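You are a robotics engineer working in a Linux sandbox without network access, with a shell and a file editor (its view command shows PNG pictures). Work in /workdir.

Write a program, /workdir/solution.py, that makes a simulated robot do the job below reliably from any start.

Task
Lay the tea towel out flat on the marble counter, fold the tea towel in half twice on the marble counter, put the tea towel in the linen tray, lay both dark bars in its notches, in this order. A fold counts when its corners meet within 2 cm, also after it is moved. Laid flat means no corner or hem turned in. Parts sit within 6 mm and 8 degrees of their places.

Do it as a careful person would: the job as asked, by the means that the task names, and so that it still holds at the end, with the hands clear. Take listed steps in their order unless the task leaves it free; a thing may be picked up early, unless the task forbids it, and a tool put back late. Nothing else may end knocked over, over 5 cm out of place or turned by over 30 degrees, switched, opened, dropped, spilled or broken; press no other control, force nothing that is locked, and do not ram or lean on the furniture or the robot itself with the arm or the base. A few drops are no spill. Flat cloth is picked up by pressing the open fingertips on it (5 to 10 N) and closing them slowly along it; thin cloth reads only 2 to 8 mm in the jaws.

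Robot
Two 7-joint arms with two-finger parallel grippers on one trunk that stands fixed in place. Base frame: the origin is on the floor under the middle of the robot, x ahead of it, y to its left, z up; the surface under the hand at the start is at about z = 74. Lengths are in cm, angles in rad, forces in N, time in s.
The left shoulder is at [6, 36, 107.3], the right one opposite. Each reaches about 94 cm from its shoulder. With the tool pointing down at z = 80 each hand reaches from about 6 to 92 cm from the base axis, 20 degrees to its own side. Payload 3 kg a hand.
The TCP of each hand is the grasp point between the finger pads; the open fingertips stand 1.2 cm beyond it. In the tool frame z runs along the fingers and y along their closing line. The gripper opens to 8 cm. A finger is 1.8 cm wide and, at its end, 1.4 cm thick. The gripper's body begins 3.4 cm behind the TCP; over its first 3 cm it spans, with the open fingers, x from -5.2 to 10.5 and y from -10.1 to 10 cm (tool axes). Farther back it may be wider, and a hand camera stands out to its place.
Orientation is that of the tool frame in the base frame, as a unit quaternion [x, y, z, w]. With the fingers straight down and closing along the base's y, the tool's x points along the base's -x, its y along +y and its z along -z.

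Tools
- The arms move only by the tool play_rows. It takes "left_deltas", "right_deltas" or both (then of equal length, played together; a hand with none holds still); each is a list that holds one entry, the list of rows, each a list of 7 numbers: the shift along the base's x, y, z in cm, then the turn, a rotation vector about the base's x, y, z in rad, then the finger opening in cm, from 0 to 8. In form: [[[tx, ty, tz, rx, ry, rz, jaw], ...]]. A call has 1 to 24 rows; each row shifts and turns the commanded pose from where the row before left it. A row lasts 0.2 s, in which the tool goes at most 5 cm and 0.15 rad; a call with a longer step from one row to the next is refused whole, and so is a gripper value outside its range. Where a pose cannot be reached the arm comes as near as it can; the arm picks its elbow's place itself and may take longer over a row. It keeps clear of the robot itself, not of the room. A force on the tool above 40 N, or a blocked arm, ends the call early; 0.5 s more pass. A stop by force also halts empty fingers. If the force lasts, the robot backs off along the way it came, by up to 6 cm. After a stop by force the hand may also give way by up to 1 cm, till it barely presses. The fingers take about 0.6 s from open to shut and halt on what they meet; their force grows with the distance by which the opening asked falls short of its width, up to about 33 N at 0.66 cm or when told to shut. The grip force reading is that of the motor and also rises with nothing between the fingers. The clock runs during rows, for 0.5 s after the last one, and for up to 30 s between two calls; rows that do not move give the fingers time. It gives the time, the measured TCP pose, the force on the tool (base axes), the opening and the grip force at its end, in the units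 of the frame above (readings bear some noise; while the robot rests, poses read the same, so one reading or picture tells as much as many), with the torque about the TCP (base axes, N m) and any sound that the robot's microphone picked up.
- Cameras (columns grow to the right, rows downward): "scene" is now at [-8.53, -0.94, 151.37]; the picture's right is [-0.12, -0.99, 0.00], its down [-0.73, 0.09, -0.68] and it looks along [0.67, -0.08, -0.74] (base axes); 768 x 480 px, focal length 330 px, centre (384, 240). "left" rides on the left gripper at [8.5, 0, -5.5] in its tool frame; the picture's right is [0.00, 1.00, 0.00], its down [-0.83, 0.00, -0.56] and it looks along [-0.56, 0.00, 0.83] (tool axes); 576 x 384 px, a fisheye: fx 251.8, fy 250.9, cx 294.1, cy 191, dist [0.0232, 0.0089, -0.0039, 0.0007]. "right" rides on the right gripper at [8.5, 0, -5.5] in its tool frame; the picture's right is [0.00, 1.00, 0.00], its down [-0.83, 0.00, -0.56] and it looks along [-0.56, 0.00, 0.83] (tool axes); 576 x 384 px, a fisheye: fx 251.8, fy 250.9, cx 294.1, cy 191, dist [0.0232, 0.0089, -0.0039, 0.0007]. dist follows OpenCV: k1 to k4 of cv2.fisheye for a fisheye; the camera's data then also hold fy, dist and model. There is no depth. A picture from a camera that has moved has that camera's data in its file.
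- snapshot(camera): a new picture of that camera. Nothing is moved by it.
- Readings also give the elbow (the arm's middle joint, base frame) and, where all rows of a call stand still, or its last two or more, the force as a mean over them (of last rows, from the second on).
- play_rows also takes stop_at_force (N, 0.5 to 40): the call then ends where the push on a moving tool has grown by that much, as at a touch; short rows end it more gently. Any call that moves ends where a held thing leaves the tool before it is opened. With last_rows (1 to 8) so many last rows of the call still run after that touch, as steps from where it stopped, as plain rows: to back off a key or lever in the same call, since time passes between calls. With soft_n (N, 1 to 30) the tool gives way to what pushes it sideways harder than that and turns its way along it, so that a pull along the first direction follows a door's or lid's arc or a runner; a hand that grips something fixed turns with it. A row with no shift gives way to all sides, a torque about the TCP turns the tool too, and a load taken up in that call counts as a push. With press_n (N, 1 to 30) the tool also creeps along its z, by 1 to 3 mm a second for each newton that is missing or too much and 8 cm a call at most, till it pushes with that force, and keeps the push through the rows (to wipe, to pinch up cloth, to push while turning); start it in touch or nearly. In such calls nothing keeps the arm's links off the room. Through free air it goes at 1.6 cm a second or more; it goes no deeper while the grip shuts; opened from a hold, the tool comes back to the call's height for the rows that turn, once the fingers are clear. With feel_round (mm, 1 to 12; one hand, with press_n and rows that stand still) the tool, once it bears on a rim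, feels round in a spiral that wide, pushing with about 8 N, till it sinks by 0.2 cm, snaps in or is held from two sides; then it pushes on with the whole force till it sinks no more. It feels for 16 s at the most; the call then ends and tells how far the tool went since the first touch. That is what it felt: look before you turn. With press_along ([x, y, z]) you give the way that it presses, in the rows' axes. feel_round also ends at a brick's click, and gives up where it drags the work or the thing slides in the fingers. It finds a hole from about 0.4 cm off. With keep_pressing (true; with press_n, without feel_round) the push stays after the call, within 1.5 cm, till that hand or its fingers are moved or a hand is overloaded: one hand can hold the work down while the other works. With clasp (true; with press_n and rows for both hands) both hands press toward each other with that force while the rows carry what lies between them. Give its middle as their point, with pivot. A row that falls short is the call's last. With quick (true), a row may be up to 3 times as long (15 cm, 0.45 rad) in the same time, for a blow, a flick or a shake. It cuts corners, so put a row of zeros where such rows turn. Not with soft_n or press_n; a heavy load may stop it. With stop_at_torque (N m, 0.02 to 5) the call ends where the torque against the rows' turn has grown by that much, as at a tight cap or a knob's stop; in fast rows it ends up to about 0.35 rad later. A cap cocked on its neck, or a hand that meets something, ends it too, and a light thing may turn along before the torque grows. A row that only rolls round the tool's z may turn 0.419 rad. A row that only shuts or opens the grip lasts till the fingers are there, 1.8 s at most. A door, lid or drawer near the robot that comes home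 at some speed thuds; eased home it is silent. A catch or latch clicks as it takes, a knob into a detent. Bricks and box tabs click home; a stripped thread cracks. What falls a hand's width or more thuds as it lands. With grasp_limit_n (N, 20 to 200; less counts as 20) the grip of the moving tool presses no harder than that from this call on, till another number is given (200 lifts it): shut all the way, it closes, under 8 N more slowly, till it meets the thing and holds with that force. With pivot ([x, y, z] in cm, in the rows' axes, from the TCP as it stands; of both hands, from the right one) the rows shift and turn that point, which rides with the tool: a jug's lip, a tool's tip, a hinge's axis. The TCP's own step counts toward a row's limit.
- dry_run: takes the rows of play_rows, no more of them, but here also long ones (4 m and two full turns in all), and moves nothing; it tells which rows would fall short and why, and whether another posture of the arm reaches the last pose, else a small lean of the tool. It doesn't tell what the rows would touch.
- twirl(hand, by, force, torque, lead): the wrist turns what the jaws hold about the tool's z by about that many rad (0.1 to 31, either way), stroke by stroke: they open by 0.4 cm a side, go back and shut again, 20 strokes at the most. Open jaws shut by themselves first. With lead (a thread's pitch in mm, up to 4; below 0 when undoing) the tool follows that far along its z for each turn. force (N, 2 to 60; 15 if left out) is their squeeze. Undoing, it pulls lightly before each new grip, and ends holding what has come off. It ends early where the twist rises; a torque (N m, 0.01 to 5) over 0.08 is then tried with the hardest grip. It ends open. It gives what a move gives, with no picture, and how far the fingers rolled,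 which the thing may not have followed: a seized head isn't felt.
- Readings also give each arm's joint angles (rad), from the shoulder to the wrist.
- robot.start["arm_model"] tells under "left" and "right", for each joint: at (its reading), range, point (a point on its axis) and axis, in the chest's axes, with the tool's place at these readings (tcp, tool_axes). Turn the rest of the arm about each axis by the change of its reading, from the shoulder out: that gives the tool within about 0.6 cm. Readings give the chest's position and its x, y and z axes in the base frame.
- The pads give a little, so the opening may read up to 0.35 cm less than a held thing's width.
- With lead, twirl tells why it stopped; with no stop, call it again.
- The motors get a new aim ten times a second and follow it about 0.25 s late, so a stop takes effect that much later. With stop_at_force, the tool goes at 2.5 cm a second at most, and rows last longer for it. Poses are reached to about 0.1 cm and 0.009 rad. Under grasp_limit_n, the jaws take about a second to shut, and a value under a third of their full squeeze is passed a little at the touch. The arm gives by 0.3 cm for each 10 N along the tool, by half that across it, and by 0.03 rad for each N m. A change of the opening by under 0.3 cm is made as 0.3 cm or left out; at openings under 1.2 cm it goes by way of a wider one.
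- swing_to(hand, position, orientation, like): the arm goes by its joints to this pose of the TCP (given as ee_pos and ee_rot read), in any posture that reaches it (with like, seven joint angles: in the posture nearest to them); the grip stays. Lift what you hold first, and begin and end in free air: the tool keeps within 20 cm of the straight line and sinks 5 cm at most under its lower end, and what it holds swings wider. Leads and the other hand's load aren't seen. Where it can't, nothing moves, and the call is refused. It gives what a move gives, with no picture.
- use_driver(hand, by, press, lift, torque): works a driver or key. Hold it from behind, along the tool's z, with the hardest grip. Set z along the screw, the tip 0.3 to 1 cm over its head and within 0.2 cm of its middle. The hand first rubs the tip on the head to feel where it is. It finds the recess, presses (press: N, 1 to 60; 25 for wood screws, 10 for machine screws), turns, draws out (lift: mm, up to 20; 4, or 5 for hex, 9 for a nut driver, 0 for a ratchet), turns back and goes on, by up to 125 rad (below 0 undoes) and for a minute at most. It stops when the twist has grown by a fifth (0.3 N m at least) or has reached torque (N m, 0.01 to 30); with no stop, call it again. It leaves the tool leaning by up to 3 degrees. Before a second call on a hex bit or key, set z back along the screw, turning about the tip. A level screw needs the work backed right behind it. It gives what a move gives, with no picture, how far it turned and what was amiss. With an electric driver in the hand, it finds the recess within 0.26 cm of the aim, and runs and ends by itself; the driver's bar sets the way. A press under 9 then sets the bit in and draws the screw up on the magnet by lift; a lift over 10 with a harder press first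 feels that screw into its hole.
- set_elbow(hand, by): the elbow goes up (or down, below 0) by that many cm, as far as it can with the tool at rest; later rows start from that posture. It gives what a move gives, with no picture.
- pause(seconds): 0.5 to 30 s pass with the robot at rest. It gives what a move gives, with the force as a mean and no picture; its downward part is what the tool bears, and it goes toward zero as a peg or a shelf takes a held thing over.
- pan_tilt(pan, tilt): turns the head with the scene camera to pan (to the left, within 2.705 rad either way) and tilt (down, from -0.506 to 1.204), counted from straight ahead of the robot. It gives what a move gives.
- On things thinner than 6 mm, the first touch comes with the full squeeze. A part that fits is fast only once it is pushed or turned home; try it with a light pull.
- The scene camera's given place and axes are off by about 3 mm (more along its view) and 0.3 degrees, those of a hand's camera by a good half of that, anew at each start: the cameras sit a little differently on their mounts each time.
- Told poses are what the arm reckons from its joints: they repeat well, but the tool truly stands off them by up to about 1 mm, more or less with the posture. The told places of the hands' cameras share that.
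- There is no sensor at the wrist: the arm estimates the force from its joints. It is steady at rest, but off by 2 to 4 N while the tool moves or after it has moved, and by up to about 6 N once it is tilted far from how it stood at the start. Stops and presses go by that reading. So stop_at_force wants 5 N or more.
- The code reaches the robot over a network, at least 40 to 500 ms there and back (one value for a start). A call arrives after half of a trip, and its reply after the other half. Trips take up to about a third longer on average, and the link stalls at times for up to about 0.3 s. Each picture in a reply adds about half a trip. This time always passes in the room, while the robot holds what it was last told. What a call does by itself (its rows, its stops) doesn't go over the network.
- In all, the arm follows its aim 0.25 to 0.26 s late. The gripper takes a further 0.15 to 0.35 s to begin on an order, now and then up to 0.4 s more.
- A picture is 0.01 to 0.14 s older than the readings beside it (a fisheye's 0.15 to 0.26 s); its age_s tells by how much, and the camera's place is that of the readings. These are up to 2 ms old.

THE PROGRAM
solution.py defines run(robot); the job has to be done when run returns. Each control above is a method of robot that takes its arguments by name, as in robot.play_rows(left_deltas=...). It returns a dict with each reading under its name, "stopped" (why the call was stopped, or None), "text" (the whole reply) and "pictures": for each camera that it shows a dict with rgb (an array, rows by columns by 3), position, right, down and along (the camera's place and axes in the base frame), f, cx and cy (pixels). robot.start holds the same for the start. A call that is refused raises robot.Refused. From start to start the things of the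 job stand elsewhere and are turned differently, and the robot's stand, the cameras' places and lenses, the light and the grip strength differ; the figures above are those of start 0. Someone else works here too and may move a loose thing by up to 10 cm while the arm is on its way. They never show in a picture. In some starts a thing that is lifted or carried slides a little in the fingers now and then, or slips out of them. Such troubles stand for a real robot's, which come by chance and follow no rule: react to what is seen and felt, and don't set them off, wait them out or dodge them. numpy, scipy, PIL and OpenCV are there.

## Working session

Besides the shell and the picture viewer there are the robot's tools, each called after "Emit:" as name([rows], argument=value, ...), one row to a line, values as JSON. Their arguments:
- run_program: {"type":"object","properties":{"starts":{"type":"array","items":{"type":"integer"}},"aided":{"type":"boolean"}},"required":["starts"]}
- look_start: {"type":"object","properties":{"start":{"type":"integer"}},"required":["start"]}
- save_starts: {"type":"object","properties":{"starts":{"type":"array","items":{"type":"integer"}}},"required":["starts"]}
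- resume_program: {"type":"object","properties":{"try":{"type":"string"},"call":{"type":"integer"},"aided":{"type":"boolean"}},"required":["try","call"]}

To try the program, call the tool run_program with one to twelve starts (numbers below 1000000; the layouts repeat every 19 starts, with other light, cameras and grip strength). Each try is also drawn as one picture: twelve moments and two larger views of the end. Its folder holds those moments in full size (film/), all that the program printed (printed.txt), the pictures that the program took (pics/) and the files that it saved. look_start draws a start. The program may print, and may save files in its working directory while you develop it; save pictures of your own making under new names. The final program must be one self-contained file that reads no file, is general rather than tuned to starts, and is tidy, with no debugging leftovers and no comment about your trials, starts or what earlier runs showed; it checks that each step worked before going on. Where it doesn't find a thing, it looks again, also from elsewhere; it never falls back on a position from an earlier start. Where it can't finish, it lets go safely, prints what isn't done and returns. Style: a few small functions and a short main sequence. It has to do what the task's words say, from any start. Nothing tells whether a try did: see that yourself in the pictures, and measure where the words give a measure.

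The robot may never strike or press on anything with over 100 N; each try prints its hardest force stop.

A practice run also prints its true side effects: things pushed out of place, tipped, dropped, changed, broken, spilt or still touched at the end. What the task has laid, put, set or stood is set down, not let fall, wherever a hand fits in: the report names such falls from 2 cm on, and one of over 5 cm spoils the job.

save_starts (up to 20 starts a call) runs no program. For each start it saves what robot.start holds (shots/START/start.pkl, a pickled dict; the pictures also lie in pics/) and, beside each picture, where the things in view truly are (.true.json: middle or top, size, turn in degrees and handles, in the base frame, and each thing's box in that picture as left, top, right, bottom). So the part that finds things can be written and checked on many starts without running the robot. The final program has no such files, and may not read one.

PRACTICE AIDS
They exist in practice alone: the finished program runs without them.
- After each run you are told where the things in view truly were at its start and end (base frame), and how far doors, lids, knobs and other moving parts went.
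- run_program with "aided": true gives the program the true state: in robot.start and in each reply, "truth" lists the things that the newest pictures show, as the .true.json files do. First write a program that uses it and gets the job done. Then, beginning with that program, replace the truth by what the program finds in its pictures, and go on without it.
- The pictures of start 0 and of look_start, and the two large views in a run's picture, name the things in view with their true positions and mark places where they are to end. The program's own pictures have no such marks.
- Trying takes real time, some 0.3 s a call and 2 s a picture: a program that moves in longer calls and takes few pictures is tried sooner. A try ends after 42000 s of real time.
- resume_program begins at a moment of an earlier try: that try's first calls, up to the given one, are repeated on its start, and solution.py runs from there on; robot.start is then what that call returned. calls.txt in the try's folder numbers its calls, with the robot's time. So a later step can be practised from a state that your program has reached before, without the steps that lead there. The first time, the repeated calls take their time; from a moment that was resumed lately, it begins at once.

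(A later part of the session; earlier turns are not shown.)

Emit:
run_program(starts=[166,167,168,169,170,171,172,173,174,175,176,177], aided=true)

```text
start 166: the program ran to its end; ended at 248 s after 104 calls; force stops 0; side effects: none; picture: runs/059_start166/film.png
truly, at the start (base frame, cm): tea towel middle [61.7, 40.0, 75.9], its own corners [[45.5, 37.3, 74.1], [60.0, 33.6, 74.1], [71.1, 49.2, 74.1], [65.2, 47.1, 75.0]], 23% lying open; marble counter top [74.9, 6.0, 74.0], turned 90.0 degrees; linen tray top [73.5, -32.0, 74.8], turned -90.0 degrees; dark bar middle [50.5, -26.4, 74.8], turned -93.0 degrees; dark bar middle [54.5, -30.7, 74.8], turned -90.0 degrees; linen tray middle [73.5, -32.0, 76.3], turned -90.0 degrees; mailer leaflet middle [89.5, 16.8, 88.7], turned -84.0 degrees; wing nut middle [55.0, 62.5, 75.2], turned -120.0 degrees; thick washer middle [66.5, 63.5, 74.4], turned -90.0 degrees; pusher block middle [74.0, 62.5, 75.8], turned -90.0 degrees; grounds drawer middle [56.4, -57.8, 76.3], turned -90.0 degrees
truly, at the end (base frame, cm): tea towel middle [62.8, 14.2, 74.7], its own corners [[50.8, 7.1, 75.4], [57.3, 3.5, 75.1], [52.5, 4.4, 74.3], [50.9, 7.0, 74.1]], 29% lying open; marble counter top [74.9, 6.0, 74.0], turned 90.0 degrees; linen tray top [73.5, -32.0, 74.8], turned -90.0 degrees; dark bar middle [50.5, -26.4, 74.8], turned -93.0 degrees; dark bar middle [54.5, -30.7, 74.8], turned -90.0 degrees; wing nut middle [55.0, 62.5, 75.2], turned -120.0 degrees; linen tray middle [73.5, -32.0, 76.3], turned -90.0 degrees; thick washer middle [66.5, 63.5, 74.4], turned -90.0 degrees; wing nut middle [59.5, 69.5, 75.2], turned -70.0 degrees; pusher block middle [74.0, 62.5, 75.8], turned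 -90.0 degrees; thick washer middle [67.5, 70.0, 74.4], turned -90.0 degrees; follower disc middle [78.0, 70.0, 75.8], turned -90.0 degrees; grounds drawer middle [56.4, -57.8, 76.3], turned -90.0 degrees
truly, parts that move: blue mailer left inner wall turns from 90 (shut) to 0 (open) degrees: -0 at the start, -0 to -0 on the way, -0 at the end; blue mailer left wall top turns from 90 (shut) to 0 (open) degrees: -0 at the start, -0 to -0 on the way, -0 at the end; blue mailer left outer wall turns from 90 (shut) to 0 (open) degrees: -0 at the start, -0 to -0 on the way, -0 at the end; blue mailer left front ear turns from 90 (shut) to 0 (open) degrees: -0 at the start, -0 to -0 on the way, -0 at the end; blue mailer front wall turns from 90 (shut) to 0 (open) degrees: 0 at the start, 0 to 0 on the way, 0 at the end

start 167: the program ran to its end; ended at 493 s after 214 calls; force stops 1, the hardest at 44 N; side effects: none; picture: runs/059_start167/film.png
truly, at the start (base frame, cm): tea towel middle [73.4, 42.6, 76.2], its own corners [[57.6, 40.1, 74.1], [70.2, 36.0, 74.1], [83.6, 50.1, 74.1], [77.6, 47.2, 78.1]], 21% lying open; marble counter top [79.9, 6.0, 74.0], turned 90.0 degrees; linen tray top [78.5, -32.0, 74.8], turned -90.0 degrees; dark bar middle [55.4, -19.7, 74.8], turned -96.0 degrees; dark bar middle [61.2, -32.0, 74.8], turned -91.0 degrees; linen tray middle [78.5, -32.0, 76.3], turned -90.0 degrees
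truly, at the end (base frame, cm): tea towel middle [77.7, 27.0, 74.8], its own corners [[59.7, 34.1, 74.1], [81.3, 3.8, 76.0], [64.2, 16.9, 75.4], [84.7, 52.5, 76.2]], 48% lying open; marble counter top [79.9, 6.0, 74.0], turned 90.0 degrees; linen tray top [78.5, -32.0, 74.8], turned -90.0 degrees; dark bar middle [55.4, -19.7, 74.8], turned -96.0 degrees; dark bar middle [61.2, -32.0, 74.8], turned -91.0 degrees; wing nut middle [60.0, 62.5, 75.2], turned -120.0 degrees; linen tray middle [78.5, -32.0, 76.3], turned -90.0 degrees; thick washer middle [71.5, 63.5, 74.4], turned -90.0 degrees; wing nut middle [64.5, 69.5, 75.2], turned -70.0 degrees; pusher block middle [79.0, 62.5, 75.8], turned -90.0 degrees; thick washer middle [72.5, 70.0, 74.4], turned -90.0 degrees; follower disc middle [83.0, 70.0, 75.8], turned -90.0 degrees; grounds drawer middle [61.4, -57.8, 76.3], turned -90.0 degrees
truly, parts that move: blue mailer left inner wall turns from 90 (shut) to 0 (open) degrees: -0 at the start, -0 to -0 on the way, -0 at the end; blue mailer left outer wall turns from 90 (shut) to 0 (open) degrees: -0 at the start, -0 to -0 on the way, -0 at the end; blue mailer left front ear turns from 90 (shut) to 0 (open) degrees: -0 at the start, -0 to -0 on the way, -0 at the end; blue mailer front wall turns from 90 (shut) to 0 (open) degrees: 0 at the start, 0 to 0 on the way, 0 at the end; blue mailer right front ear turns from 90 (shut) to 0 (open) degrees: -0 at the start, -0 to -0 on the way, -0 at the end; blue mailer right outer wall turns from 90 (shut) to 0 (open) degrees: -0 at the start, -0 to -0 on the way, -0 at the end

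start 168: the program ran to its end; ended at 239 s after 106 calls; force stops 0; side effects: tea towel is still touched; picture: runs/059_start168/film.png
truly, at the start (base frame, cm): tea towel middle [75.2, 31.8, 76.0], its own corners [[59.0, 34.9, 74.1], [70.8, 25.8, 74.1], [86.5, 35.0, 74.1], [82.3, 37.4, 74.1]], 23% lying open; marble counter top [75.0, -4.0, 74.0], turned 90.0 degrees; linen tray top [73.5, -42.0, 74.8], turned -90.0 degrees; dark bar middle [48.3, -41.6, 74.8], turned -94.0 degrees; dark bar middle [54.2, -33.8, 74.8], turned -98.0 degrees; linen tray middle [73.5, -42.0, 76.3], turned -90.0 degrees; wing nut middle [55.0, 52.5, 75.2], turned -120.0 degrees; thick washer middle [66.5, 53.5, 74.4], turned -90.0 degrees
truly, at the end (base frame, cm): tea towel middle [54.3, 4.7, 76.2], its own corners [[42.2, -0.4, 73.9], [47.0, -4.2, 74.8], [43.9, -3.3, 74.2], [42.9, -0.4, 73.8]], 20% lying open; marble counter top [75.0, -4.0, 74.0], turned 90.0 degrees; linen tray top [73.5, -42.0, 74.8], turned -90.0 degrees; dark bar middle [48.3, -41.6, 74.8], turned -94.0 degrees; dark bar middle [54.2, -33.8, 74.8], turned -98.0 degrees; wing nut middle [55.0, 52.5, 75.2], turned -120.0 degrees; mailer leaflet middle [89.1, -5.5, 88.7], turned -107.0 degrees; thick washer middle [66.5, 53.5, 74.4], turned -90.0 degrees; wing nut middle [59.5, 59.5, 75.2], turned -70.0 degrees; pusher block middle [74.0, 52.5, 75.8], turned -90.0 degrees; thick washer middle [67.5, 60.0, 74.4], turned -90.0 degrees; follower disc middle [78.0, 60.0, 75.8], turned -90.0 degrees
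truly, parts that move: blue mailer left inner wall turns from 90 (shut) to 0 (open) degrees: -0 at the start, -0 to -0 on the way, -0 at the end; blue mailer left outer wall turns from 90 (shut) to 0 (open) degrees: -0 at the start, -0 to -0 on the way, -0 at the end; blue mailer left front ear turns from 90 (shut) to 0 (open) degrees: -0 at the start, -0 to -0 on the way, -0 at the end; blue mailer front wall turns from 90 (shut) to 0 (open) degrees: -0 at the start, -0 to -0 on the way, -0 at the end

start 169: the program ran to its end; ended at 431 s after 172 calls; force stops 0; side effects: none; picture: runs/059_start169/film.png
truly, at the start (base frame, cm): tea towel middle [60.0, 28.2, 76.1], its own corners [[44.4, 31.5, 74.1], [56.0, 22.7, 74.1], [70.5, 32.5, 74.1], [65.5, 33.4, 78.6]], 22% lying open; marble counter top [70.0, -4.0, 74.0], turned 90.0 degrees; linen tray top [68.5, -42.0, 74.8], turned -90.0 degrees; dark bar middle [45.0, -40.8, 74.8], turned -95.0 degrees; dark bar middle [50.9, -41.0, 74.8], turned 92.0 degrees; linen tray middle [68.5, -42.0, 76.3], turned -90.0 degrees; mailer leaflet middle [86.6, 6.6, 88.7], turned -77.0 degrees
truly, at the end (base frame, cm): tea towel middle [66.4, -43.3, 75.7], its own corners [[55.2, -48.9, 75.0], [59.3, -51.5, 75.3], [58.7, -51.0, 74.9], [55.2, -47.2, 74.9]], 25% lying open; marble counter top [70.0, -4.0, 74.0], turned 90.0 degrees; linen tray top [68.5, -42.0, 74.8], turned -90.0 degrees; dark bar middle [45.0, -40.8, 74.8], turned -95.0 degrees; dark bar middle [50.9, -41.0, 74.8], turned 92.0 degrees; wing nut middle [50.0, 52.5, 75.2], turned -120.0 degrees; thick washer middle [61.5, 53.5, 74.4], turned -90.0 degrees; wing nut middle [54.5, 59.5, 75.2], turned -70.0 degrees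; linen tray middle [68.5, -42.0, 76.3], turned -90.0 degrees; pusher block middle [69.0, 52.5, 75.8], turned -90.0 degrees; thick washer middle [62.5, 60.0, 74.4], turned -90.0 degrees; follower disc middle [73.0, 60.0, 75.8], turned -90.0 degrees
truly, parts that move: blue mailer left inner wall turns from 90 (shut) to 0 (open) degrees: -0 at the start, -0 to -0 on the way, -0 at the end; blue mailer left outer wall turns from 90 (shut) to 0 (open) degrees: -0 at the start, -0 to -0 on the way, -0 at the end; blue mailer left front ear turns from 90 (shut) to 0 (open) degrees: -0 at the start, -0 to -0 on the way, -0 at the end; blue mailer front wall turns from 90 (shut) to 0 (open) degrees: 0 at the start, 0 to 0 on the way, 0 at the end

start 170: the program ran to its end; ended at 262 s after 111 calls; force stops 0; side effects: none; picture: runs/059_start170/film.png
truly, at the start (base frame, cm): tea towel middle [65.3, 27.7, 76.3], its own corners [[49.5, 24.2, 74.1], [63.8, 21.2, 74.1], [73.7, 34.7, 74.1], [64.4, 26.8, 80.0]], 20% lying open; marble counter top [74.9, -4.0, 74.0], turned 90.0 degrees; linen tray top [73.5, -42.0, 74.8], turned -90.0 degrees; dark bar middle [49.6, -42.7, 74.8], turned -96.0 degrees; dark bar middle [55.5, -33.6, 74.8], turned -87.0 degrees; pusher block middle [74.0, 52.5, 75.8], turned -90.0 degrees; linen tray middle [73.5, -42.0, 76.3], turned -90.0 degrees; thick washer middle [66.5, 53.5, 74.4], turned -90.0 degrees; wing nut middle [55.0, 52.5, 75.2], turned -120.0 degrees; mailer leaflet middle [96.8, -5.2, 88.7], turned -86.0 degrees
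truly, at the end (base frame, cm): tea towel middle [55.8, 4.7, 74.7], its own corners [[43.0, -1.0, 74.4], [46.3, -3.7, 74.4], [44.3, -3.2, 74.2], [43.3, -0.8, 74.1]], 26% lying open; marble counter top [74.9, -4.0, 74.0], turned 90.0 degrees; linen tray top [73.5, -42.0, 74.8], turned -90.0 degrees; dark bar middle [49.6, -42.7, 74.8], turned -96.0 degrees; dark bar middle [55.5, -33.6, 74.8], turned -87.0 degrees; wing nut middle [55.0, 52.5, 75.2], turned -120.0 degrees; thick washer middle [66.5, 53.5, 74.4], turned -90.0 degrees; wing nut middle [59.5, 59.5, 75.2], turned -70.0 degrees; pusher block middle [74.0, 52.5, 75.8], turned -90.0 degrees; thick washer middle [67.5, 60.0, 74.4], turned -90.0 degrees; mailer leaflet middle [96.8, -5.2, 88.7], turned -86.0 degrees; follower disc middle [78.0, 60.0, 75.8], turned -90.0 degrees
truly, parts that move: blue mailer front wall turns from 90 (shut) to 0 (open) degrees: 0 at the start, 0 to 0 on the way, 0 at the end; blue mailer right front ear turns from 90 (shut) to 0 (open) degrees: -0 at the start, -0 to -0 on the way, -0 at the end

start 171: the program ran to its end; ended at 324 s after 123 calls; force stops 0; side effects: tea towel is still touched; picture: runs/059_start171/film.png
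truly, at the start (base frame, cm): tea towel middle [66.6, 24.0, 76.1], its own corners [[51.0, 19.4, 74.1], [65.8, 16.9, 74.1], [74.7, 32.6, 74.1], [68.4, 25.5, 81.4]], 22% lying open; marble counter top [75.0, -9.0, 74.0], turned 90.0 degrees; linen tray top [73.5, -47.0, 74.8], turned -90.0 degrees; dark bar middle [51.5, -42.7, 74.8], turned -93.0 degrees; dark bar middle [56.5, -46.5, 74.8], turned -92.0 degrees; linen tray middle [73.5, -47.0, 76.3], turned -90.0 degrees; mailer leaflet middle [93.9, -11.1, 88.7], turned -78.0 degrees
truly, at the end (base frame, cm): tea towel middle [53.3, -3.9, 75.7], its own corners [[44.6, -12.7, 68.6], [51.1, -12.4, 74.5], [50.4, -12.1, 74.2], [45.3, -11.9, 68.7]], 20% lying open; marble counter top [75.0, -9.0, 74.0], turned 90.0 degrees; linen tray top [73.5, -47.0, 74.8], turned -90.0 degrees; dark bar middle [51.5, -42.7, 74.8], turned -93.0 degrees; dark bar middle [56.5, -46.5, 74.8], turned -92.0 degrees; wing nut middle [55.0, 47.5, 75.2], turned -120.0 degrees; thick washer middle [66.5, 48.5, 74.4], turned -90.0 degrees; wing nut middle [59.5, 54.5, 75.2], turned -70.0 degrees; pusher block middle [74.0, 47.5, 75.8], turned -90.0 degrees; thick washer middle [67.5, 55.0, 74.4], turned -90.0 degrees; mailer leaflet middle [93.9, -11.1, 88.7], turned -78.0 degrees; follower disc middle [78.0, 55.0, 75.8], turned -90.0 degrees
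truly, parts that move: blue mailer left inner wall turns from 90 (shut) to 0 (open) degrees: -0 at the start, -0 to -0 on the way, -0 at the end; blue mailer left front ear turns from 90 (shut) to 0 (open) degrees: -0 at the start, -0 to -0 on the way, -0 at the end; blue mailer front wall turns from 90 (shut) to 0 (open) degrees: 0 at the start, 0 to 0 on the way, 0 at the end

start 172: the program ran to its end; ended at 281 s after 104 calls; force stops 0; side effects: none; picture: runs/059_start172/film.png
truly, at the start (base frame, cm): tea towel middle [62.6, 39.8, 76.1], its own corners [[47.0, 38.2, 74.1], [60.8, 33.1, 74.1], [70.7, 47.9, 74.1], [62.8, 39.2, 79.0]], 21% lying open; marble counter top [64.9, 1.0, 74.0], turned 90.0 degrees; linen tray top [63.5, -37.0, 74.8], turned -90.0 degrees; dark bar middle [41.1, -30.4, 74.8], turned -88.0 degrees; dark bar middle [45.8, -35.5, 74.8], turned -91.0 degrees; mailer leaflet middle [78.6, 12.8, 88.7], turned -93.0 degrees; linen tray middle [63.5, -37.0, 76.3], turned -90.0 degrees; pusher block middle [64.0, 57.5, 75.8], turned -90.0 degrees; thick washer middle [56.5, 58.5, 74.4], turned -90.0 degrees; wing nut middle [45.0, 57.5, 75.2], turned -120.0 degrees; grounds drawer middle [46.4, -62.8, 76.3], turned -90.0 degrees; copper hopper middle [60.5, -62.8, 76.3], turned -90.0 degrees
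truly, at the end (base frame, cm): tea towel middle [44.7, 16.0, 75.8], its own corners [[46.7, 7.6, 74.2], [48.9, 16.4, 74.5], [51.8, 8.8, 74.1], [46.5, 7.4, 74.1]], 15% lying open; marble counter top [64.9, 1.0, 74.0], turned 90.0 degrees; linen tray top [63.5, -37.0, 74.8], turned -90.0 degrees; dark bar middle [41.1, -30.4, 74.8], turned -88.0 degrees; dark bar middle [45.8, -35.5, 74.8], turned -91.0 degrees; mailer leaflet middle [78.6, 12.8, 88.7], turned -93.0 degrees; wing nut middle [45.0, 57.5, 75.2], turned -120.0 degrees; thick washer middle [56.5, 58.5, 74.4], turned -90.0 degrees; wing nut middle [49.5, 64.5, 75.2], turned -70.0 degrees; pusher block middle [64.0, 57.5, 75.8], turned -90.0 degrees; thick washer middle [57.5, 65.0, 74.4], turned -90.0 degrees; follower disc middle [68.0, 65.0, 75.8], turned -90.0 degrees
truly, parts that move: blue mailer left inner wall turns from 90 (shut) to 0 (open) degrees: -0 at the start, -0 to -0 on the way, -0 at the end; blue mailer left outer wall turns from 90 (shut) to 0 (open) degrees: -0 at the start, -0 to -0 on the way, -0 at the end; blue mailer left front ear turns from 90 (shut) to 0 (open) degrees: -0 at the start, -0 to -0 on the way, -0 at the end; blue mailer front wall turns from 90 (shut) to 0 (open) degrees: 0 at the start, 0 to 0 on the way, 0 at the end

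start 173: the program ran to its end; ended at 324 s after 131 calls; force stops 0; side effects: none; picture: runs/059_start173/film.png
truly, at the start (base frame, cm): tea towel middle [63.0, 27.7, 75.9], its own corners [[47.1, 24.6, 74.1], [60.1, 20.2, 74.1], [71.7, 35.6, 74.1], [67.3, 35.7, 74.7]], 21% lying open; marble counter top [70.0, -4.0, 74.0], turned 90.0 degrees; linen tray top [68.5, -42.0, 74.8], turned -90.0 degrees; dark bar middle [45.6, -32.1, 74.8], turned -95.0 degrees; dark bar middle [50.4, -37.3, 74.8], turned -91.0 degrees; mailer leaflet middle [86.4, -1.4, 88.7], turned -93.0 degrees; linen tray middle [68.5, -42.0, 76.3], turned -90.0 degrees
truly, at the end (base frame, cm): tea towel middle [69.8, -42.6, 75.8], its own corners [[55.4, -50.0, 76.0], [73.3, -37.3, 74.9], [57.6, -49.4, 74.9], [55.3, -49.1, 74.9]], 26% lying open; marble counter top [70.0, -4.0, 74.0], turned 90.0 degrees; linen tray top [68.5, -42.0, 74.8], turned -90.0 degrees; dark bar middle [45.6, -32.1, 74.8], turned -95.0 degrees; dark bar middle [50.4, -37.3, 74.8], turned -91.0 degrees; wing nut middle [50.0, 52.5, 75.2], turned -120.0 degrees; thick washer middle [61.5, 53.5, 74.4], turned -90.0 degrees; wing nut middle [54.5, 59.5, 75.2], turned -70.0 degrees; linen tray middle [68.5, -42.0, 76.3], turned -90.0 degrees; pusher block middle [69.0, 52.5, 75.8], turned -90.0 degrees; thick washer middle [62.5, 60.0, 74.4], turned -90.0 degrees; follower disc middle [73.0, 60.0, 75.8], turned -90.0 degrees
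truly, parts that move: blue mailer left front ear turns from 90 (shut) to 0 (open) degrees: -0 at the start, -0 to -0 on the way, -0 at the end; blue mailer front wall turns from 90 (shut) to 0 (open) degrees: 0 at the start, 0 to 0 on the way, 0 at the end; blue mailer right front ear turns from 90 (shut) to 0 (open) degrees: -0 at the start, -0 to -0 on the way, -0 at the end; blue mailer right inner wall turns from 90 (shut) to 0 (open) degrees: -0 at the start, -0 to -0 on the way, -0 at the end

start 174: the program ran to its end; ended at 351 s after 154 calls; force stops 0; side effects: none; picture: runs/059_start174/film.png
truly, at the start (base frame, cm): tea towel middle [62.3, 28.4, 76.2], its own corners [[47.6, 22.0, 74.1], [62.6, 21.6, 74.1], [68.8, 38.5, 74.1], [63.6, 25.5, 79.7]], 22% lying open; marble counter top [69.9, -9.0, 74.0], turned 90.0 degrees; linen tray top [68.5, -47.0, 74.8], turned -90.0 degrees; dark bar middle [43.6, -43.6, 74.8], turned -92.0 degrees; dark bar middle [49.4, -45.6, 74.8], turned -79.0 degrees; linen tray middle [68.5, -47.0, 76.3], turned -90.0 degrees; mailer leaflet middle [87.4, -3.2, 88.7], turned -86.0 degrees; grounds drawer middle [51.4, -72.8, 76.3], turned -90.0 degrees
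truly, at the end (base frame, cm): tea towel middle [52.1, 0.3, 74.5], its own corners [[38.4, -6.0, 70.7], [45.1, -7.0, 74.1], [46.5, -8.3, 74.5], [37.6, -5.9, 71.8]], 30% lying open; marble counter top [69.9, -9.0, 74.0], turned 90.0 degrees; linen tray top [68.5, -47.0, 74.8], turned -90.0 degrees; dark bar middle [43.6, -43.6, 74.8], turned -92.0 degrees; dark bar middle [49.4, -45.6, 74.8], turned -79.0 degrees; mailer leaflet middle [87.4, -3.2, 88.7], turned -86.0 degrees; wing nut middle [50.0, 47.5, 75.2], turned -120.0 degrees; thick washer middle [61.5, 48.5, 74.4], turned -90.0 degrees; wing nut middle [54.5, 54.5, 75.2], turned -70.0 degrees; pusher block middle [69.0, 47.5, 75.8], turned -90.0 degrees; thick washer middle [62.5, 55.0, 74.4], turned -90.0 degrees; follower disc middle [73.0, 55.0, 75.8], turned -90.0 degrees; linen tray middle [68.5, -47.0, 76.3], turned -90.0 degrees

start 175: the program ran to its end; ended at 276 s after 128 calls; force stops 0; side effects: none; picture: runs/059_start175/film.png
truly, at the start (base frame, cm): tea towel middle [65.4, 37.1, 75.9], its own corners [[49.2, 35.3, 74.1], [64.2, 30.4, 74.1], [74.0, 45.8, 74.1], [70.2, 41.0, 75.1]], 23% lying open; marble counter top [70.0, -4.0, 74.0], turned 90.0 degrees; linen tray top [68.5, -42.0, 74.8], turned -90.0 degrees; dark bar middle [46.2, -42.7, 74.8], turned -90.0 degrees; dark bar middle [51.3, -41.4, 74.8], turned -88.0 degrees; linen tray middle [68.5, -42.0, 76.3], turned -90.0 degrees; mailer leaflet middle [87.5, -2.2, 88.7], turned -99.0 degrees; grounds drawer middle [51.4, -67.8, 76.3], turned -90.0 degrees; pusher block middle [69.0, 52.5, 75.8], turned -90.0 degrees; copper hopper middle [65.5, -67.8, 76.3], turned -90.0 degrees; thick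 washer middle [61.5, 53.5, 74.4], turned -90.0 degrees
truly, at the end (base frame, cm): tea towel middle [70.4, -42.7, 76.0], its own corners [[56.3, -50.3, 74.9], [73.9, -48.9, 75.1], [58.9, -48.7, 74.9], [56.7, -49.4, 75.1]], 25% lying open; marble counter top [70.0, -4.0, 74.0], turned 90.0 degrees; linen tray top [68.5, -42.0, 74.8], turned -90.0 degrees; dark bar middle [46.2, -42.7, 74.8], turned -90.0 degrees; dark bar middle [51.3, -41.4, 74.8], turned -88.0 degrees; linen tray middle [68.5, -42.0, 76.3], turned -90.0 degrees; wing nut middle [50.0, 52.5, 75.2], turned -120.0 degrees; hopper lid middle [75.5, -63.3, 74.7], turned -90.0 degrees; copper hopper middle [65.5, -67.8, 76.3], turned -90.0 degrees; thick washer middle [61.5, 53.5, 74.4], turned -90.0 degrees; wing nut middle [54.5, 59.5, 75.2], turned -70.0 degrees; pusher block middle [69.0, 52.5, 75.8], turned -90.0 degrees; grounds drawer middle [51.4, -67.8, 76.3], turned -90.0 degrees; thick washer middle [62.5, 60.0, 74.4], turned -90.0 degrees; ring burr middle [74.5, -73.3, 75.1], turned -20.0 degrees; follower disc middle [73.0, 60.0, 75.8], turned -90.0 degrees
truly, parts that move: blue mailer left front ear turns from 90 (shut) to 0 (open) degrees: -0 at the start, -0 to -0 on the way, -0 at the end; blue mailer front wall turns from 90 (shut) to 0 (open) degrees: 0 at the start, 0 to 0 on the way, 0 at the end; blue mailer right front ear turns from 90 (shut) to 0 (open) degrees: -0 at the start, -0 to -0 on the way, -0 at the end

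start 176: the program ran to its end; ended at 137 s after 63 calls; force stops 0; side effects: none; picture: runs/059_start176/film.png
truly, at the start (base frame, cm): tea towel middle [70.6, 23.6, 76.0], its own corners [[55.2, 24.0, 74.1], [67.8, 17.2, 74.1], [82.7, 29.5, 74.1], [75.1, 29.5, 75.4]], 21% lying open; marble counter top [75.0, -9.0, 74.0], turned 90.0 degrees; linen tray top [73.5, -47.0, 74.8], turned -90.0 degrees; dark bar middle [50.3, -46.6, 74.8], turned -90.0 degrees; dark bar middle [55.4, -50.1, 74.8], turned 94.0 degrees; mailer leaflet middle [93.9, 4.0, 88.7], turned -86.0 degrees; linen tray middle [73.5, -47.0, 76.3], turned -90.0 degrees; wing nut middle [55.0, 47.5, 75.2], turned -120.0 degrees; pusher block middle [74.0, 47.5, 75.8], turned -90.0 degrees; thick washer middle [66.5, 48.5, 74.4], turned -90.0 degrees
truly, at the end (base frame, cm): tea towel middle [65.1, 8.2, 74.3], its own corners [[51.8, 31.7, 75.0], [48.4, -13.3, 74.2], [81.1, -14.7, 74.2], [78.8, 30.6, 74.2]], 87% lying open; marble counter top [75.0, -9.0, 74.0], turned 90.0 degrees; linen tray top [73.5, -47.0, 74.8], turned -90.0 degrees; dark bar middle [50.3, -46.6, 74.8], turned -90.0 degrees; dark bar middle [55.4, -50.1, 74.8], turned 94.0 degrees; wing nut middle [55.0, 47.5, 75.2], turned -120.0 degrees; thick washer middle [66.5, 48.5, 74.4], turned -90.0 degrees; wing nut middle [59.5, 54.5, 75.2], turned -70.0 degrees; linen tray middle [73.5, -47.0, 76.3], turned -90.0 degrees; pusher block middle [74.0, 47.5, 75.8], turned -90.0 degrees; thick washer middle [67.5, 55.0, 74.4], turned -90.0 degrees; follower disc middle [78.0, 55.0, 75.8], turned -90.0 degrees
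truly, parts that move: blue mailer left front ear turns from 90 (shut) to 0 (open) degrees: -0 at the start, -0 to -0 on the way, -0 at the end; blue mailer left outer wall turns from 90 (shut) to 0 (open) degrees: -0 at the start, -0 to -0 on the way, -0 at the end; blue mailer front wall turns from 90 (shut) to 0 (open) degrees: -0 at the start, -0 to -0 on the way, -0 at the end; blue mailer right front ear turns from 90 (shut) to 0 (open) degrees: -0 at the start, -0 to -0 on the way, -0 at the end

start 177: the program ran to its end; ended at 235 s after 104 calls; force stops 0; side effects: none; picture: runs/059_start177/film.png
truly, at the start (base frame, cm): tea towel middle [59.9, 17.5, 75.9], its own corners [[44.7, 15.0, 74.1], [59.5, 10.9, 74.2], [68.0, 27.4, 74.1], [58.7, 15.3, 80.3]], 20% lying open; marble counter top [70.0, -14.0, 74.0], turned 90.0 degrees; linen tray top [68.5, -52.0, 74.8], turned -90.0 degrees; dark bar middle [44.4, -49.2, 74.8], turned -87.0 degrees; dark bar middle [49.7, -51.8, 74.8], turned -95.0 degrees; mailer leaflet middle [86.4, -7.9, 88.7], turned -98.0 degrees; pusher block middle [69.0, 42.5, 75.8], turned -90.0 degrees; linen tray middle [68.5, -52.0, 76.3], turned -90.0 degrees; thick washer middle [61.5, 43.5, 74.4], turned -90.0 degrees; wing nut middle [50.0, 42.5, 75.2], turned -120.0 degrees
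truly, at the end (base frame, cm): tea towel middle [51.3, 1.3, 74.5], its own corners [[37.3, -6.1, 71.9], [45.2, -6.8, 74.4], [41.5, -4.2, 74.1], [38.2, -5.3, 71.5]], 28% lying open; marble counter top [70.0, -14.0, 74.0], turned 90.0 degrees; linen tray top [68.5, -52.0, 74.8], turned -90.0 degrees; dark bar middle [44.4, -49.2, 74.8], turned -87.0 degrees; dark bar middle [49.7, -51.8, 74.8], turned -95.0 degrees; mailer leaflet middle [86.4, -7.9, 88.7], turned -98.0 degrees; wing nut middle [50.0, 42.5, 75.2], turned -120.0 degrees; thick washer middle [61.5, 43.5, 74.4], turned -90.0 degrees; wing nut middle [54.5, 49.5, 75.2], turned -70.0 degrees; pusher block middle [69.0, 42.5, 75.8], turned -90.0 degrees; thick washer middle [62.5, 50.0, 74.4], turned -90.0 degrees; follower disc middle [73.0, 50.0, 75.8], turned -90.0 degrees; press bar middle [48.5, 65.0, 74.9], turned -88.0 degrees
```

```bash
cd /workdir; cat src/p4_towel*
```

```text
# ---------------------------------------------------------------- finding the way about

Site = namedtuple("Site", "front left back lane")


def first_sight(arms):
    for tilt in (0.85, 0.7, 1.0, 0.85):
        counter = find_counter(arms.look("scene"))
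        if counter:
            return counter
        arms.robot.pan_tilt(pan=0, tilt=tilt)
    raise Trouble("the marble counter does not show")


def look_with_both(arms, x, y, z):
    arms.move(left=[pose((x, y + 22), z, 0)], right=[pose((x, y - 22), z, 0)])
    arms.rest(0.5)
    return [arms.look(hand) for hand in HANDS]


def survey(arms):
    """The marble's edges, how far back it is free, and the y of the middle of the towel's place."""
    rough = first_sight(arms)
    fronts = [seen.front for seen in map(find_counter, look_with_both(arms, rough.front + 11, rough.left - 50, 107))
              if seen and abs(seen.front - rough.front - 1.5) < 2.5]
    counter = Counter(max(fronts, default=rough.front + 1.5) + 0.25, rough.left)
    card = find_card(look_with_both(arms, counter.front + 23, counter.left - 46, 116), counter)
    lane = np.clip(counter.left - 34, 8, 21)
    back = min([counter.front + 45] + [x for x, y in card if y > lane - 24])
    return Site(*counter, max(back, counter.front + 30), lane)


def parked(site, hand):
    return pose((site.front + 10, site.lane + {"left": 26, "right": -44}[hand]), 104, 0)


def see_cloth(arms, site, hand, z=TOP + 0.1):
    cloth = Cloth(arms.look(hand), site, z)
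    if cloth.mask.sum() < 60 * cloth.res ** 2:
        raise Trouble("the towel does not show")
    return cloth


def view(arms, site, hand, at, height, z=TOP + 0.1):
    """The towel at the level z, as one hand's camera sees it from over a place."""
    arms.jaw[hand] = 1.5
    arms.move(**{hand: [pose((max(at[0], NEAREST), at[1]), height, 0)]})
    return see_cloth(arms, site, hand, z)


def overview(arms, site):
    """The towel as seen from over its place, or else from over the tray."""
    arms.move(right=[parked(site, "right")])
    with suppress(Trouble):
        cloth = view(arms, site, "left", (site.front + 12, site.lane + 2), 107)
        if cloth.points(cloth.mask)[:, 1].mean() > site.lane - 28:
            return cloth
    arms.move(left=[parked(site, "left")])
    return view(arms, site, "right", (site.front + 12, site.lane - 44), 107)


def abreast(y, span, *points):
    """Paths for both hands, facing each other, through points (x, z) or (x, z, tilt of the fingers toward the robot)."""
    return {hand: [pose((x, y + side * span / 2), z, -90 * side, side * sum(tilt)) for x, z, *tilt in points]
            for hand, side in zip(HANDS, (1, -1))}


def put_down(arms, site):
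    """Lower what cloth the hands hold on to the counter, and take them clear."""
    apart = arms.at("left") - arms.at("right")
    if np.linalg.norm(apart) < 22:
        arms.grip(4, "left")
        arms.shift(left=[*14 * unit(apart[:2]), 3])
    laden = {hand: arms.aloft(hand, 88) for hand in HANDS
             if arms.holds(hand) and (arms.at(hand)[2] > 82 or arms.at(hand)[0] < site.front)}
    idle = [hand for hand in HANDS if hand not in laden]
    if idle:
        with suppress(Trouble):
            arms.release(4, *idle)
            arms.move(**{hand: [parked(site, hand)] for hand in idle})
    if laden:
        shift = site.lane - np.mean([start[1] for start in laden.values()])
        with suppress(Trouble):
            arms.move(step=3, **{hand: [start] + [pose((site.front + 14, start[1] + shift), z, start[3]) for z in (start[2], 81)]
                                 for hand, start in laden.items()})
        with suppress(Trouble):
            arms.release(4, *laden)


# ---------------------------------------------------------------- spreading the towel

def long_edge(corner):
    """The point of the long hem that is pinched to hold a corner."""
    across = left_of(corner.long)
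    return Edge(corner.at + INSET * corner.long, corner.long, across * np.sign(across @ corner.short))


def handed(corner, hand):
    """The corner with that hem taken as its long one which the hand would hold at the front of the flat towel."""
    if (left_of(corner.long) @ corner.short > 0) == (hand == "left"):
        return corner
    return corner._replace(long=corner.short, short=corner.long)


def can_pinch(site, hand, corner):
    spot = over(hand, long_edge(handed(corner, hand)), TOUCH)
    return (reach(hand, spot) < 80 and abs(spot[3] - MID_YAW[hand]) < 155
            and site.front - 1.5 < spot[0] < site.back - 9)


def draw_in(arms, site, hand, corner):
    """Slide a corner inward if it lies too near the shoulder, or so near the counter's edge that a finger would miss the top."""
    edge = long_edge(corner)
    lack = site.front + 0.3 - (edge.at - 2 * edge.inward)[0]
    slide = (lack + 1.5) * way(0) * (lack > 0)
    while reach(hand, edge.at + slide) < CRAMPED:
        slide += 2 * way(-50 * np.sign(SHOULDER[hand][1]))
    if slide.any():
        x, y = corner.at + 5 * unit(corner.long + corner.short)
        at = np.array([max(x, site.front + 2), y])
        arms.stroke(PUSH, 0, **{hand: (pose(at, TOUCH, 0), pose(at + slide, TOUCH, 0))})
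    return corner._replace(at=corner.at + slide)


def pinch_corners(arms, site, **corners):
    """Hover over the corners and pinch them if they lie open in a close picture; tell whether they did."""
    corners = {hand: draw_in(arms, site, hand, handed(corner, hand)) for hand, corner in corners.items()}
    arms.jaw.update(dict.fromkeys(corners, 6))
    arms.move(**{hand: [over(hand, long_edge(corner), z) for z in (max(arms.at(hand)[2] - 8, 88), 87)]
                 for hand, corner in corners.items()})
    edges = {}
    for hand, corner in corners.items():
        again = [handed(c, hand) for c in find_corners(Cloth(arms.look(hand), site), CLEAR)]
        again = [c for c in again if np.linalg.norm(c.at - corner.at) < 4 and c.long @ corner.long > 0.7]
        if not again:
            return False
        edges[hand] = long_edge(again[0])
    arms.pinch(4.8, **edges)
    return True


def pinch_tip(arms, hand, cloth, outward):
    """Pinch the part of the towel that stands out farthest in a direction."""
    along = way(MID_YAW[hand] + (heading(outward) - MID_YAW[hand]) % 180 - 90)
    edge = Edge(tip_of(cloth, outward)[0], along, -outward)
    arms.move(**{hand: [over(hand, edge, max(arms.at(hand)[2] - 8, 92))]})
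    arms.pinch(5.4, **{hand: edge})


def pinch_flap(arms, site, cloth):
    """Pinch one of the narrowest tips of the towel's outline with the left hand."""
    tips = [(outward, *tip_of(cloth, outward)) for outward in map(way, range(0, 360, 15))]
    tips = [(area * np.random.uniform(1, 1.5), outward) for outward, (x, y), area in tips
            if site.front + 1 - 2 * outward[0] < x < site.back - 9 and site.lane - 24 < y < site.left - 3]
    if not tips:
        return fetch_towel(arms, site, cloth)
    pinch_tip(arms, "left", cloth, min(tips, key=lambda tip: tip[0])[1])


def fetch_towel(arms, site, cloth):
    """Pinch a towel that has strayed from its place anywhere, to bring it back."""
    points = cloth.points(~cloth.grown(~cloth.mask, 3) & (cloth.x > site.front + 1))
    if not len(points):
        raise Trouble("the towel is out of reach")
    at = points[np.argmin(np.linalg.norm(points - points.mean(0) - np.random.normal(0, 2, 2), axis=1))]
    hand = "left" if at[1] > site.lane - 20 else "right"
    arms.move(**{other: [pose((max(at[0], NEAREST), at[1]), 100, 0) if other == hand else parked(site, other)] for other in HANDS})
    arms.pinch(6, **{hand: Edge(at, way(0), np.zeros(2))})
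    arms.rise(hand, z=122)
    raise Trouble("the towel has to come back to its place")


def trail(arms, site, path):
    """Hang the towel from the left hand and draw it along the counter, so that its lowest corner trails behind.

    The path holds points (y, z), with y counted from where it ends. The towel hangs free at the second one.
    """
    x, end = site.front + 13, min(site.left - 4, site.lane + 28)
    spots = [pose((x, end + y), z, -90) for y, z in path]
    arms.move(left=[pose((x, arms.at("left")[1]), 104, arms.here("left")[3]), *spots[:2]], right=[parked(site, "right")] * 3)
    arms.rest(1)
    arms.move(step=3, left=spots[2:])


def pinch_tail(arms, site):
    """Trail the towel, lower down if it hangs short, and pinch its end with the right hand."""
    for path in (((-39, 138), (-54, 136), (-50, 132), (-21, 122), (0, 101)),
                 ((-25, 118), (-40, 114), (-37, 107), (-18, 94), (0, 80))):
        trail(arms, site, path)
        head = arms.at("left")[1]
        cloth = view(arms, site, "right", (site.front + 11, head - 42), 102)
        if head - tip_of(cloth, way(-90))[0][1] > 22:
            return pinch_tip(arms, "right", cloth, way(-90))
    raise Trouble("the towel does not trail")


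def lay_diagonal(arms, site):
    """Stretch the towel, held by opposite corners, and lay it as a triangle whose free corners point at the robot."""
    y, span = min(site.lane + 29, site.left - 5) - 25, np.clip(np.linalg.norm(arms.at("left") - arms.at("right")), 27.5, 46)
    near, far = max(site.front - 3, NEAREST - 2), min(site.front + 30, site.back - 7)
    arms.rise("right", z=82)
    arms.move(**abreast(y, span, (site.front + 10, 108), (near, 106)))
    arms.feel(8, **abreast(y, 51, (near, 106)))
    span = arms.at("left")[1] - arms.at("right")[1] - 2
    arms.move(step=2.5, **abreast(y, span, (near, 100), (near + 7, 96), (far, 84)))
    arms.release(4, "right")


def pinch_mate(arms, site):
    """Pinch the triangle's free corner that shares a long hem with the one in the left hand, if it lies on top."""
    held = arms.at("left")[:2]
    cloth = view(arms, site, "right", (site.front + 9, held[1] - 36), 101)
    for corner in (handed(c, "right") for c in find_corners(cloth, CLEAR)):
        hem = held - corner.at
        if (SHORT + 0.5 < np.linalg.norm(hem) < LONG + 1 and hem[0] > 7 and unit(hem) @ corner.long > 0.8
                and can_pinch(site, "right", corner) and lies_on_top(cloth, corner)):
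            return pinch_corners(arms, site, right=corner)
    return False


def lay_flat(arms, site):
    """Hang the towel by its long hem and lay it down toward the robot."""
    arms.rise(*HANDS, z=84)
    arms.move(**abreast(site.lane, 35, (site.front + 14, 115)))
    arms.feel(10, **abreast(site.lane, SPAN, (site.front + 14, 115)))
    span = arms.at("left")[1] - arms.at("right")[1]
    if span < 38:
        raise Trouble("the hands hold no long hem")
    x = np.clip(site.back + 2.5, site.front + 37.5, site.front + 42)
    arms.move(step=3, **abreast(site.lane, span, (x, 113, -10), (x, 110.5, -10)))
    arms.rest(1.5)
    arms.move(step=3.5, **abreast(site.lane, span, (x - 8, 105.5, -10), (x - 33.5, 79.8),
                                  (min(x - 33.5, front_line(site) + 4), 79.8)))
    arms.release(5, *HANDS)


def front_line(site):
    """The x at which the spread towel's near hem belongs: behind the counter's edge if there is room for that."""
    return np.clip(site.back - SHORT - 0.5, site.front - 2.5, site.front + 1.5)


def slide_sheet(arms, site, points, x):
    """Press on the spread towel at two points and slide them till they lie abreast at x."""
    goals = np.c_[[x, x], site.lane + np.array([0.5, -0.5]) * np.linalg.norm(points[0] - points[1])]
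    arms.stroke(PUSH, 8, **{hand: (pose(at, TOUCH, 0), pose(goal, TOUCH, 0)) for hand, at, goal in zip(HANDS, points, goals)})


def smooth(arms, site, sheet):
    """Slide the towel till its near hem hangs over the counter's edge and falls open, and draw it back."""
    slide_sheet(arms, site, sheet.at([14, -14], [-8.5] * 2), site.front + 2)
    depth = min(30, site.back - 5 - front_line(site))
    slide_sheet(arms, site, np.array([(site.front - 7 + depth, site.lane + y) for y in (14, -14)]), front_line(site) + depth)


def square_up(arms, site, sheet):
    """Slide the spread towel on to its place."""
    depth = 9 if sheet_corners(sheet)[:2, 0].mean() > front_line(site) + 2 else min(28, site.back - 6 - front_line(site))
    slide_sheet(arms, site, sheet.at([14, -14], [depth - SHORT / 2] * 2), front_line(site) + depth + 0.5)


def spread_by_hem(arms, site, cloth, sheet):
    """Lay a nearly flat towel down anew by its two near corners, if they lie open."""
    corners = find_corners(cloth, CLEAR + 0.03)
    hem = {hand: c for hand, at in zip(HANDS, sheet_corners(sheet)) for c in corners
           if np.linalg.norm(c.at - at) < 2 and can_pinch(site, hand, c)}
    if len(hem) < 2 or not pinch_corners(arms, site, **hem):
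        return False
    lay_flat(arms, site)
    return True


def spread_by_corner(arms, site, cloth):
    """From one corner, get the one opposite, then the other end of its long hem, and lay the towel down.

    Where a corner does not show, the towel is left stretched out, which brings others to light.
    """
    corners = [c for c in find_corners(cloth, CLEAR + 0.02) if can_pinch(site, "left", c) and c.at[1] > site.lane - 20]
    corners.sort(key=lambda c: c.misfit + 0.02 * (handed(c, "left") is not c) + 0.002 * (c.at[0] - c.at[1]))
    arms.move(right=[arms.aloft("right", 95), parked(site, "right")])
    by_corner = any(pinch_corners(arms, site, left=corner) for corner in corners[:3])
    if not by_corner:
        pinch_flap(arms, site, overview(arms, site))
    pinch_tail(arms, site)
    lay_diagonal(arms, site)
    if by_corner and pinch_mate(arms, site):
        lay_flat(arms, site)
    else:
        arms.release(4, "left")


def in_place(site, sheet):
    near = sheet_corners(sheet)[:2]
    behind = near[:, 0] - front_line(site)
    return -1.8 < behind.min() and behind.max() < 7 and np.ptp(behind) < 5 and abs(near[:, 1].mean() - site.lane) < 6


def spread(arms, site):
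    """Lay the towel out flat, and give how it lies."""
    remedies = 0
    for done in arms.attempts(ROUNDS):
        cloth, sheet = overview(arms, site), None
        with suppress(Trouble):
            sheet = fit_sheet(cloth, site)
        try:
            if not sheet or sheet.misfit > 0.11 or remedies > 3:
                remedies = 0
                spread_by_corner(arms, site, cloth)
            elif unevenness(sheet) > 1 + min(0.08 * done, 0.5):
                remedies += 1
                if remedies % 2 or not spread_by_hem(arms, site, cloth, sheet):
                    smooth(arms, site, sheet)
            elif not in_place(site, sheet):
                square_up(arms, site, sheet)
            else:
                return sheet
        except Trouble as trouble:
            print("Spreading the towel again:", trouble)
            put_down(arms, site)
    raise Trouble("the towel is not laid flat")
```

```bash
cd /workdir; for d in runs/059_*; do mkdir -p keep/$(basename $d); cp -r $d/pics keep/$(basename $d)/; done; python dev/m1q.py 59; python dev/story.py 59 90
```

```text
059_start166  C1.17 P0.23 span 13.6 hang (+0.3,-20.8)(-3.3,-18.5)(-3.0,-20.9)(+0.4,-21.4)
     101 7.4/7.4 (-2.1,+1.6,+1.4)(+4.4,-2.0,+1.1)(-0.4,-1.1,+0.3)(-2.0,+1.5,+0.1)
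059_start167 
059_start168  C0.27 P0.57 span 14.1 hang (+0.3,-20.9)(-2.3,-19.6)(-1.7,-20.9)(+0.0,-21.1) !98
059_start169  C0.28 P0.85 span 14.0 hang (-2.1,-19.7)(-2.3,-19.4)(-2.9,-20.7)(-0.8,-21.1)
     131 4.8/4.8 (-1.0,-0.1,+2.1)(+3.0,-0.6,+0.4)(-0.3,+0.2,+0.1)(-1.7,+0.4,+0.1) 0.043 C0.3 C0.3 C0.78
     169 5.9/6.0 (-1.9,+0.8,+1.0)(+2.2,-1.8,+1.3)(+1.6,-1.3,+0.9)(-1.9,+2.5,+0.9) 0.118
059_start170  C0.26 P0.59 span 13.8 hang (-0.1,-21.0)(-1.7,-19.7)(-2.4,-21.1)(-0.4,-21.4) !103
059_start171  C0.25 C0.25 C0.36 P0.73 !112 span 14.3 hang (-2.7,-20.6)(-3.3,-18.9)(-2.6,-18.9)(-0.9,-21.1) !115
059_start172  C0.26 P0.46 span 13.6 hang (-2.5,-20.8)(-0.7,-18.4)(-0.9,-21.2)(-1.4,-21.1)
059_start173  C0.27 P0.41 span 14.1 hang (+0.9,-20.5)(-2.6,-19.0)(-2.2,-21.2)(+1.6,-21.2)
     96 6.5/6.5 (-1.9,+0.3,+1.5)(+4.0,-1.6,+0.1)(-0.1,+0.6,+0.1)(-2.1,+0.6,+0.1) 0.044 C0.3 C0.59
     128 21.9/22.0 (-5.0,-3.6,+2.0)(+12.9,+9.1,+0.9)(-2.8,-3.0,+0.9)(-5.1,-2.7,+0.9)
059_start174  C0.57 P0.23 span 13.2 hang (+0.4,-20.5)(-2.7,-19.9)(-3.1,-19.5)(+0.4,-19.5) !146
059_start175  C0.26 P0.22 span 14.2 hang (-0.3,-21.1)(-0.8,-18.9)(-1.2,-21.4)(+0.4,-21.2)
     96 7.7/7.7 (-2.5,-0.6,+0.4)(+5.2,-0.7,+0.1)(-0.4,+1.2,+0.1)(-2.4,+0.2,+0.4) 0.038 C0.33 C0.7
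     128 17.7/17.7 (-5.2,-1.0,+0.9)(+12.5,+0.4,+1.1)(-2.6,+0.6,+0.9)(-4.8,-0.1,+1.1) 0.084
059_start176 
059_start177  C0.26 P0.0 P0.74 span 13.3 hang (+0.4,-20.0)(-0.9,-20.2)(-1.2,-21.3)(+1.9,-20.8) !96
s166 [248] DRAW 24:Lc0(2,0.23) ~ 34tail:Rc2(4,0.6) △ 48:Rc1(1,0.24) LAY U0.56@59(0.99) F1 64:L0.21R0.48 strip73=1.3,0.7 F2 strip81=1.5,0.7 91:L0.23 pack101=7.4 {towel is out of shape} {towel is not folded and in the tray, and no bar is laid}
s167 [493] 19:Lc0(1,0.24) ~ 29tail:Rc2(4,0.12) △ FLAP 51:Lc3(8,0.51) ~ ~ !66: the force on the tool 67tail:Rc0(2,0.18) △ 85:Lc2(2,0.18) ~ 95tail:Rc0(3,0.0) 99tail:Rc0(3,0.0) 103tail:Rc0(5,0.18) △ 123:Lc1(1,0.36) ~ 133tail:Rc3(2,0.24) △ 153:Lc2(1,0.21) ~ 163tail:Rc0(3,0.0) 167tail:Rc0(3,0.0) 171tail:Rc0(4,0.15) △ 191:Lc3(2,0.24) ~ 201tail:Rc1(1,0.27) △ {towel is not laid flat} {towel is not folded and in the tray, and no bar is laid}
s168 [238] 19:Lc0(2,0.24) ~ 29tail:Rc2(2,0.39) △ 43:Rc1(2,0.36) LAY U0.71@54(0.98) F1 59:L0.21R0.54 strip68=1.1,0.7 F2 strip76=0.9,0.7 strip84=1.0,0.7 94:L0.57 {left hand did not get where it was sent} {towel is not folded and in the tray, and no bar is laid}
s169 [431] DRAW 24:Lc0(2,0.17) ~ 34tail:Rc2(0,0.2) △ 54:Lc0(2,0.23) ~ 64tail:Rc2(2,0.88) △ 78:Rc1(2,0.28) LAY U0.85@89(0.96) F1 94:L0.47R0.28 strip103=2.0,0.6 F2 strip111=3.2,0.6 121:L0.85 pack131=4.8 STOW pack139=4.6 tray169=6.0 {towel does not lie neatly in the tray} {towel is not folded and in the tray, and no bar is laid}
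s170 [262] 19:Lc0(1,0.55) ~ 29tail:Rc2(2,0.37) △ 43:Rc1(2,0.3) LAY U1.80@54(0.97) SMOOTH U0.60@67(0.98) F1 72:L0.41R0.41 strip81=0.8,0.6 F2 strip89=0.8,0.6 99:L0.59 {left hand did not get where it was sent} {towel is not folded and in the tray, and no bar is laid}
s171 [323] 19:Lc0(2,0.5) ~ 29tail:Rc2(1,0.48) △ 43:Rc1(2,0.28) LAY U2.27@54(0.97) SMOOTH U0.66@67(0.98) F1 72:L0.42R0.39 strip81=0.9,0.6 F2 strip89=1.3,0.5 111:L0.73 {left hand did not get where it was sent} {towel is not folded and in the tray, and no bar is laid}
s172 [281] 19:Lc0(2,0.22) ~ 29tail:Rc2(4,0.51) △ 43:Rc1(1,0.26) LAY U0.63@54(0.98) F1 59:L0.51R0.37 strip68=0.8,2.3 F2 strip76=1.1,2.2 86:L0.46 {a move was refused: row 14 steps farther than a row can; nothing moved} {towel is not folded and in the tray, and no bar is laid}
s173 [323] 19:Lc0(1,0.24) ~ 29tail:Rc2(3,0.3) △ 43:Rc1(1,0.41) LAY U0.73@54(1.0) F1 59:L0.41R0.51 strip68=1.3,1.9 F2 strip76=1.4,2.3 86:L0.41 pack96=6.5 STOW pack104=6.4 tray128=22.0 {towel is out of shape} {towel is not folded and in the tray, and no bar is laid}
s174 [351] 19:Lc0(2,0.23) ~ 29tail:Rc2(4,0.46) △ under 49:Lc3(2,0.23) ~ ~ 64tail:Rc2(6,0.53) △ 78:Rc2(2,0.27) LAY U2.29@89(0.97) SMOOTH U1.21@102(0.99) F1 107:L0.27R0.23 strip116=0.6,0.3 F2 strip124=0.5,0.3 strip132=0.6,0.4 142:L0.23 {left hand did not get where it was sent} {towel is not folded and in the tray, and no bar is laid}
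s175 [0] 19:Lc0(2,0.26) ~ 29tail:Rc2(2,0.18) △ 43:Rc1(1,0.33) LAY U0.79@54(0.98) F1 59:L0.26R0.48 strip68=0.9,1.7 F2 strip76=0.9,1.6 86:L0.22 pack96=7.7 STOW pack104=7.4 tray128=17.7
s176 [137] 19:Lc0(1,0.23) ~ 29tail:Rc2(4,0.47) △ 43:Rc1(2,0.23) LAY U0.70@54(0.99) F1 59:L0.27R0.7 !60: the held thing left t {stopped in row 3 (right hand): the held thing left the tool} {towel is not folded and in the tray, and no bar is laid}
s177 [234] 21:Lc0(1,0.18) ~ 31tail:Rc2(3,0.22) △ 45:Rc1(2,0.26) LAY U0.91@56(0.98) F1 61:L0.41R0.37 strip70=1.0,0.9 F2 strip78=1.2,0.9 88:L0.0 92:L0.74 {left hand did not get where it was sent} {towel is not folded and in the tray, and no bar is laid}
```

```bash
cd /workdir; python dev/packv.py 4 9 'fold_again>see_folded' 059; grep -h "SHORT" runs/059_*/printed.txt | cut -c1-330
```

```text
(no output)
```

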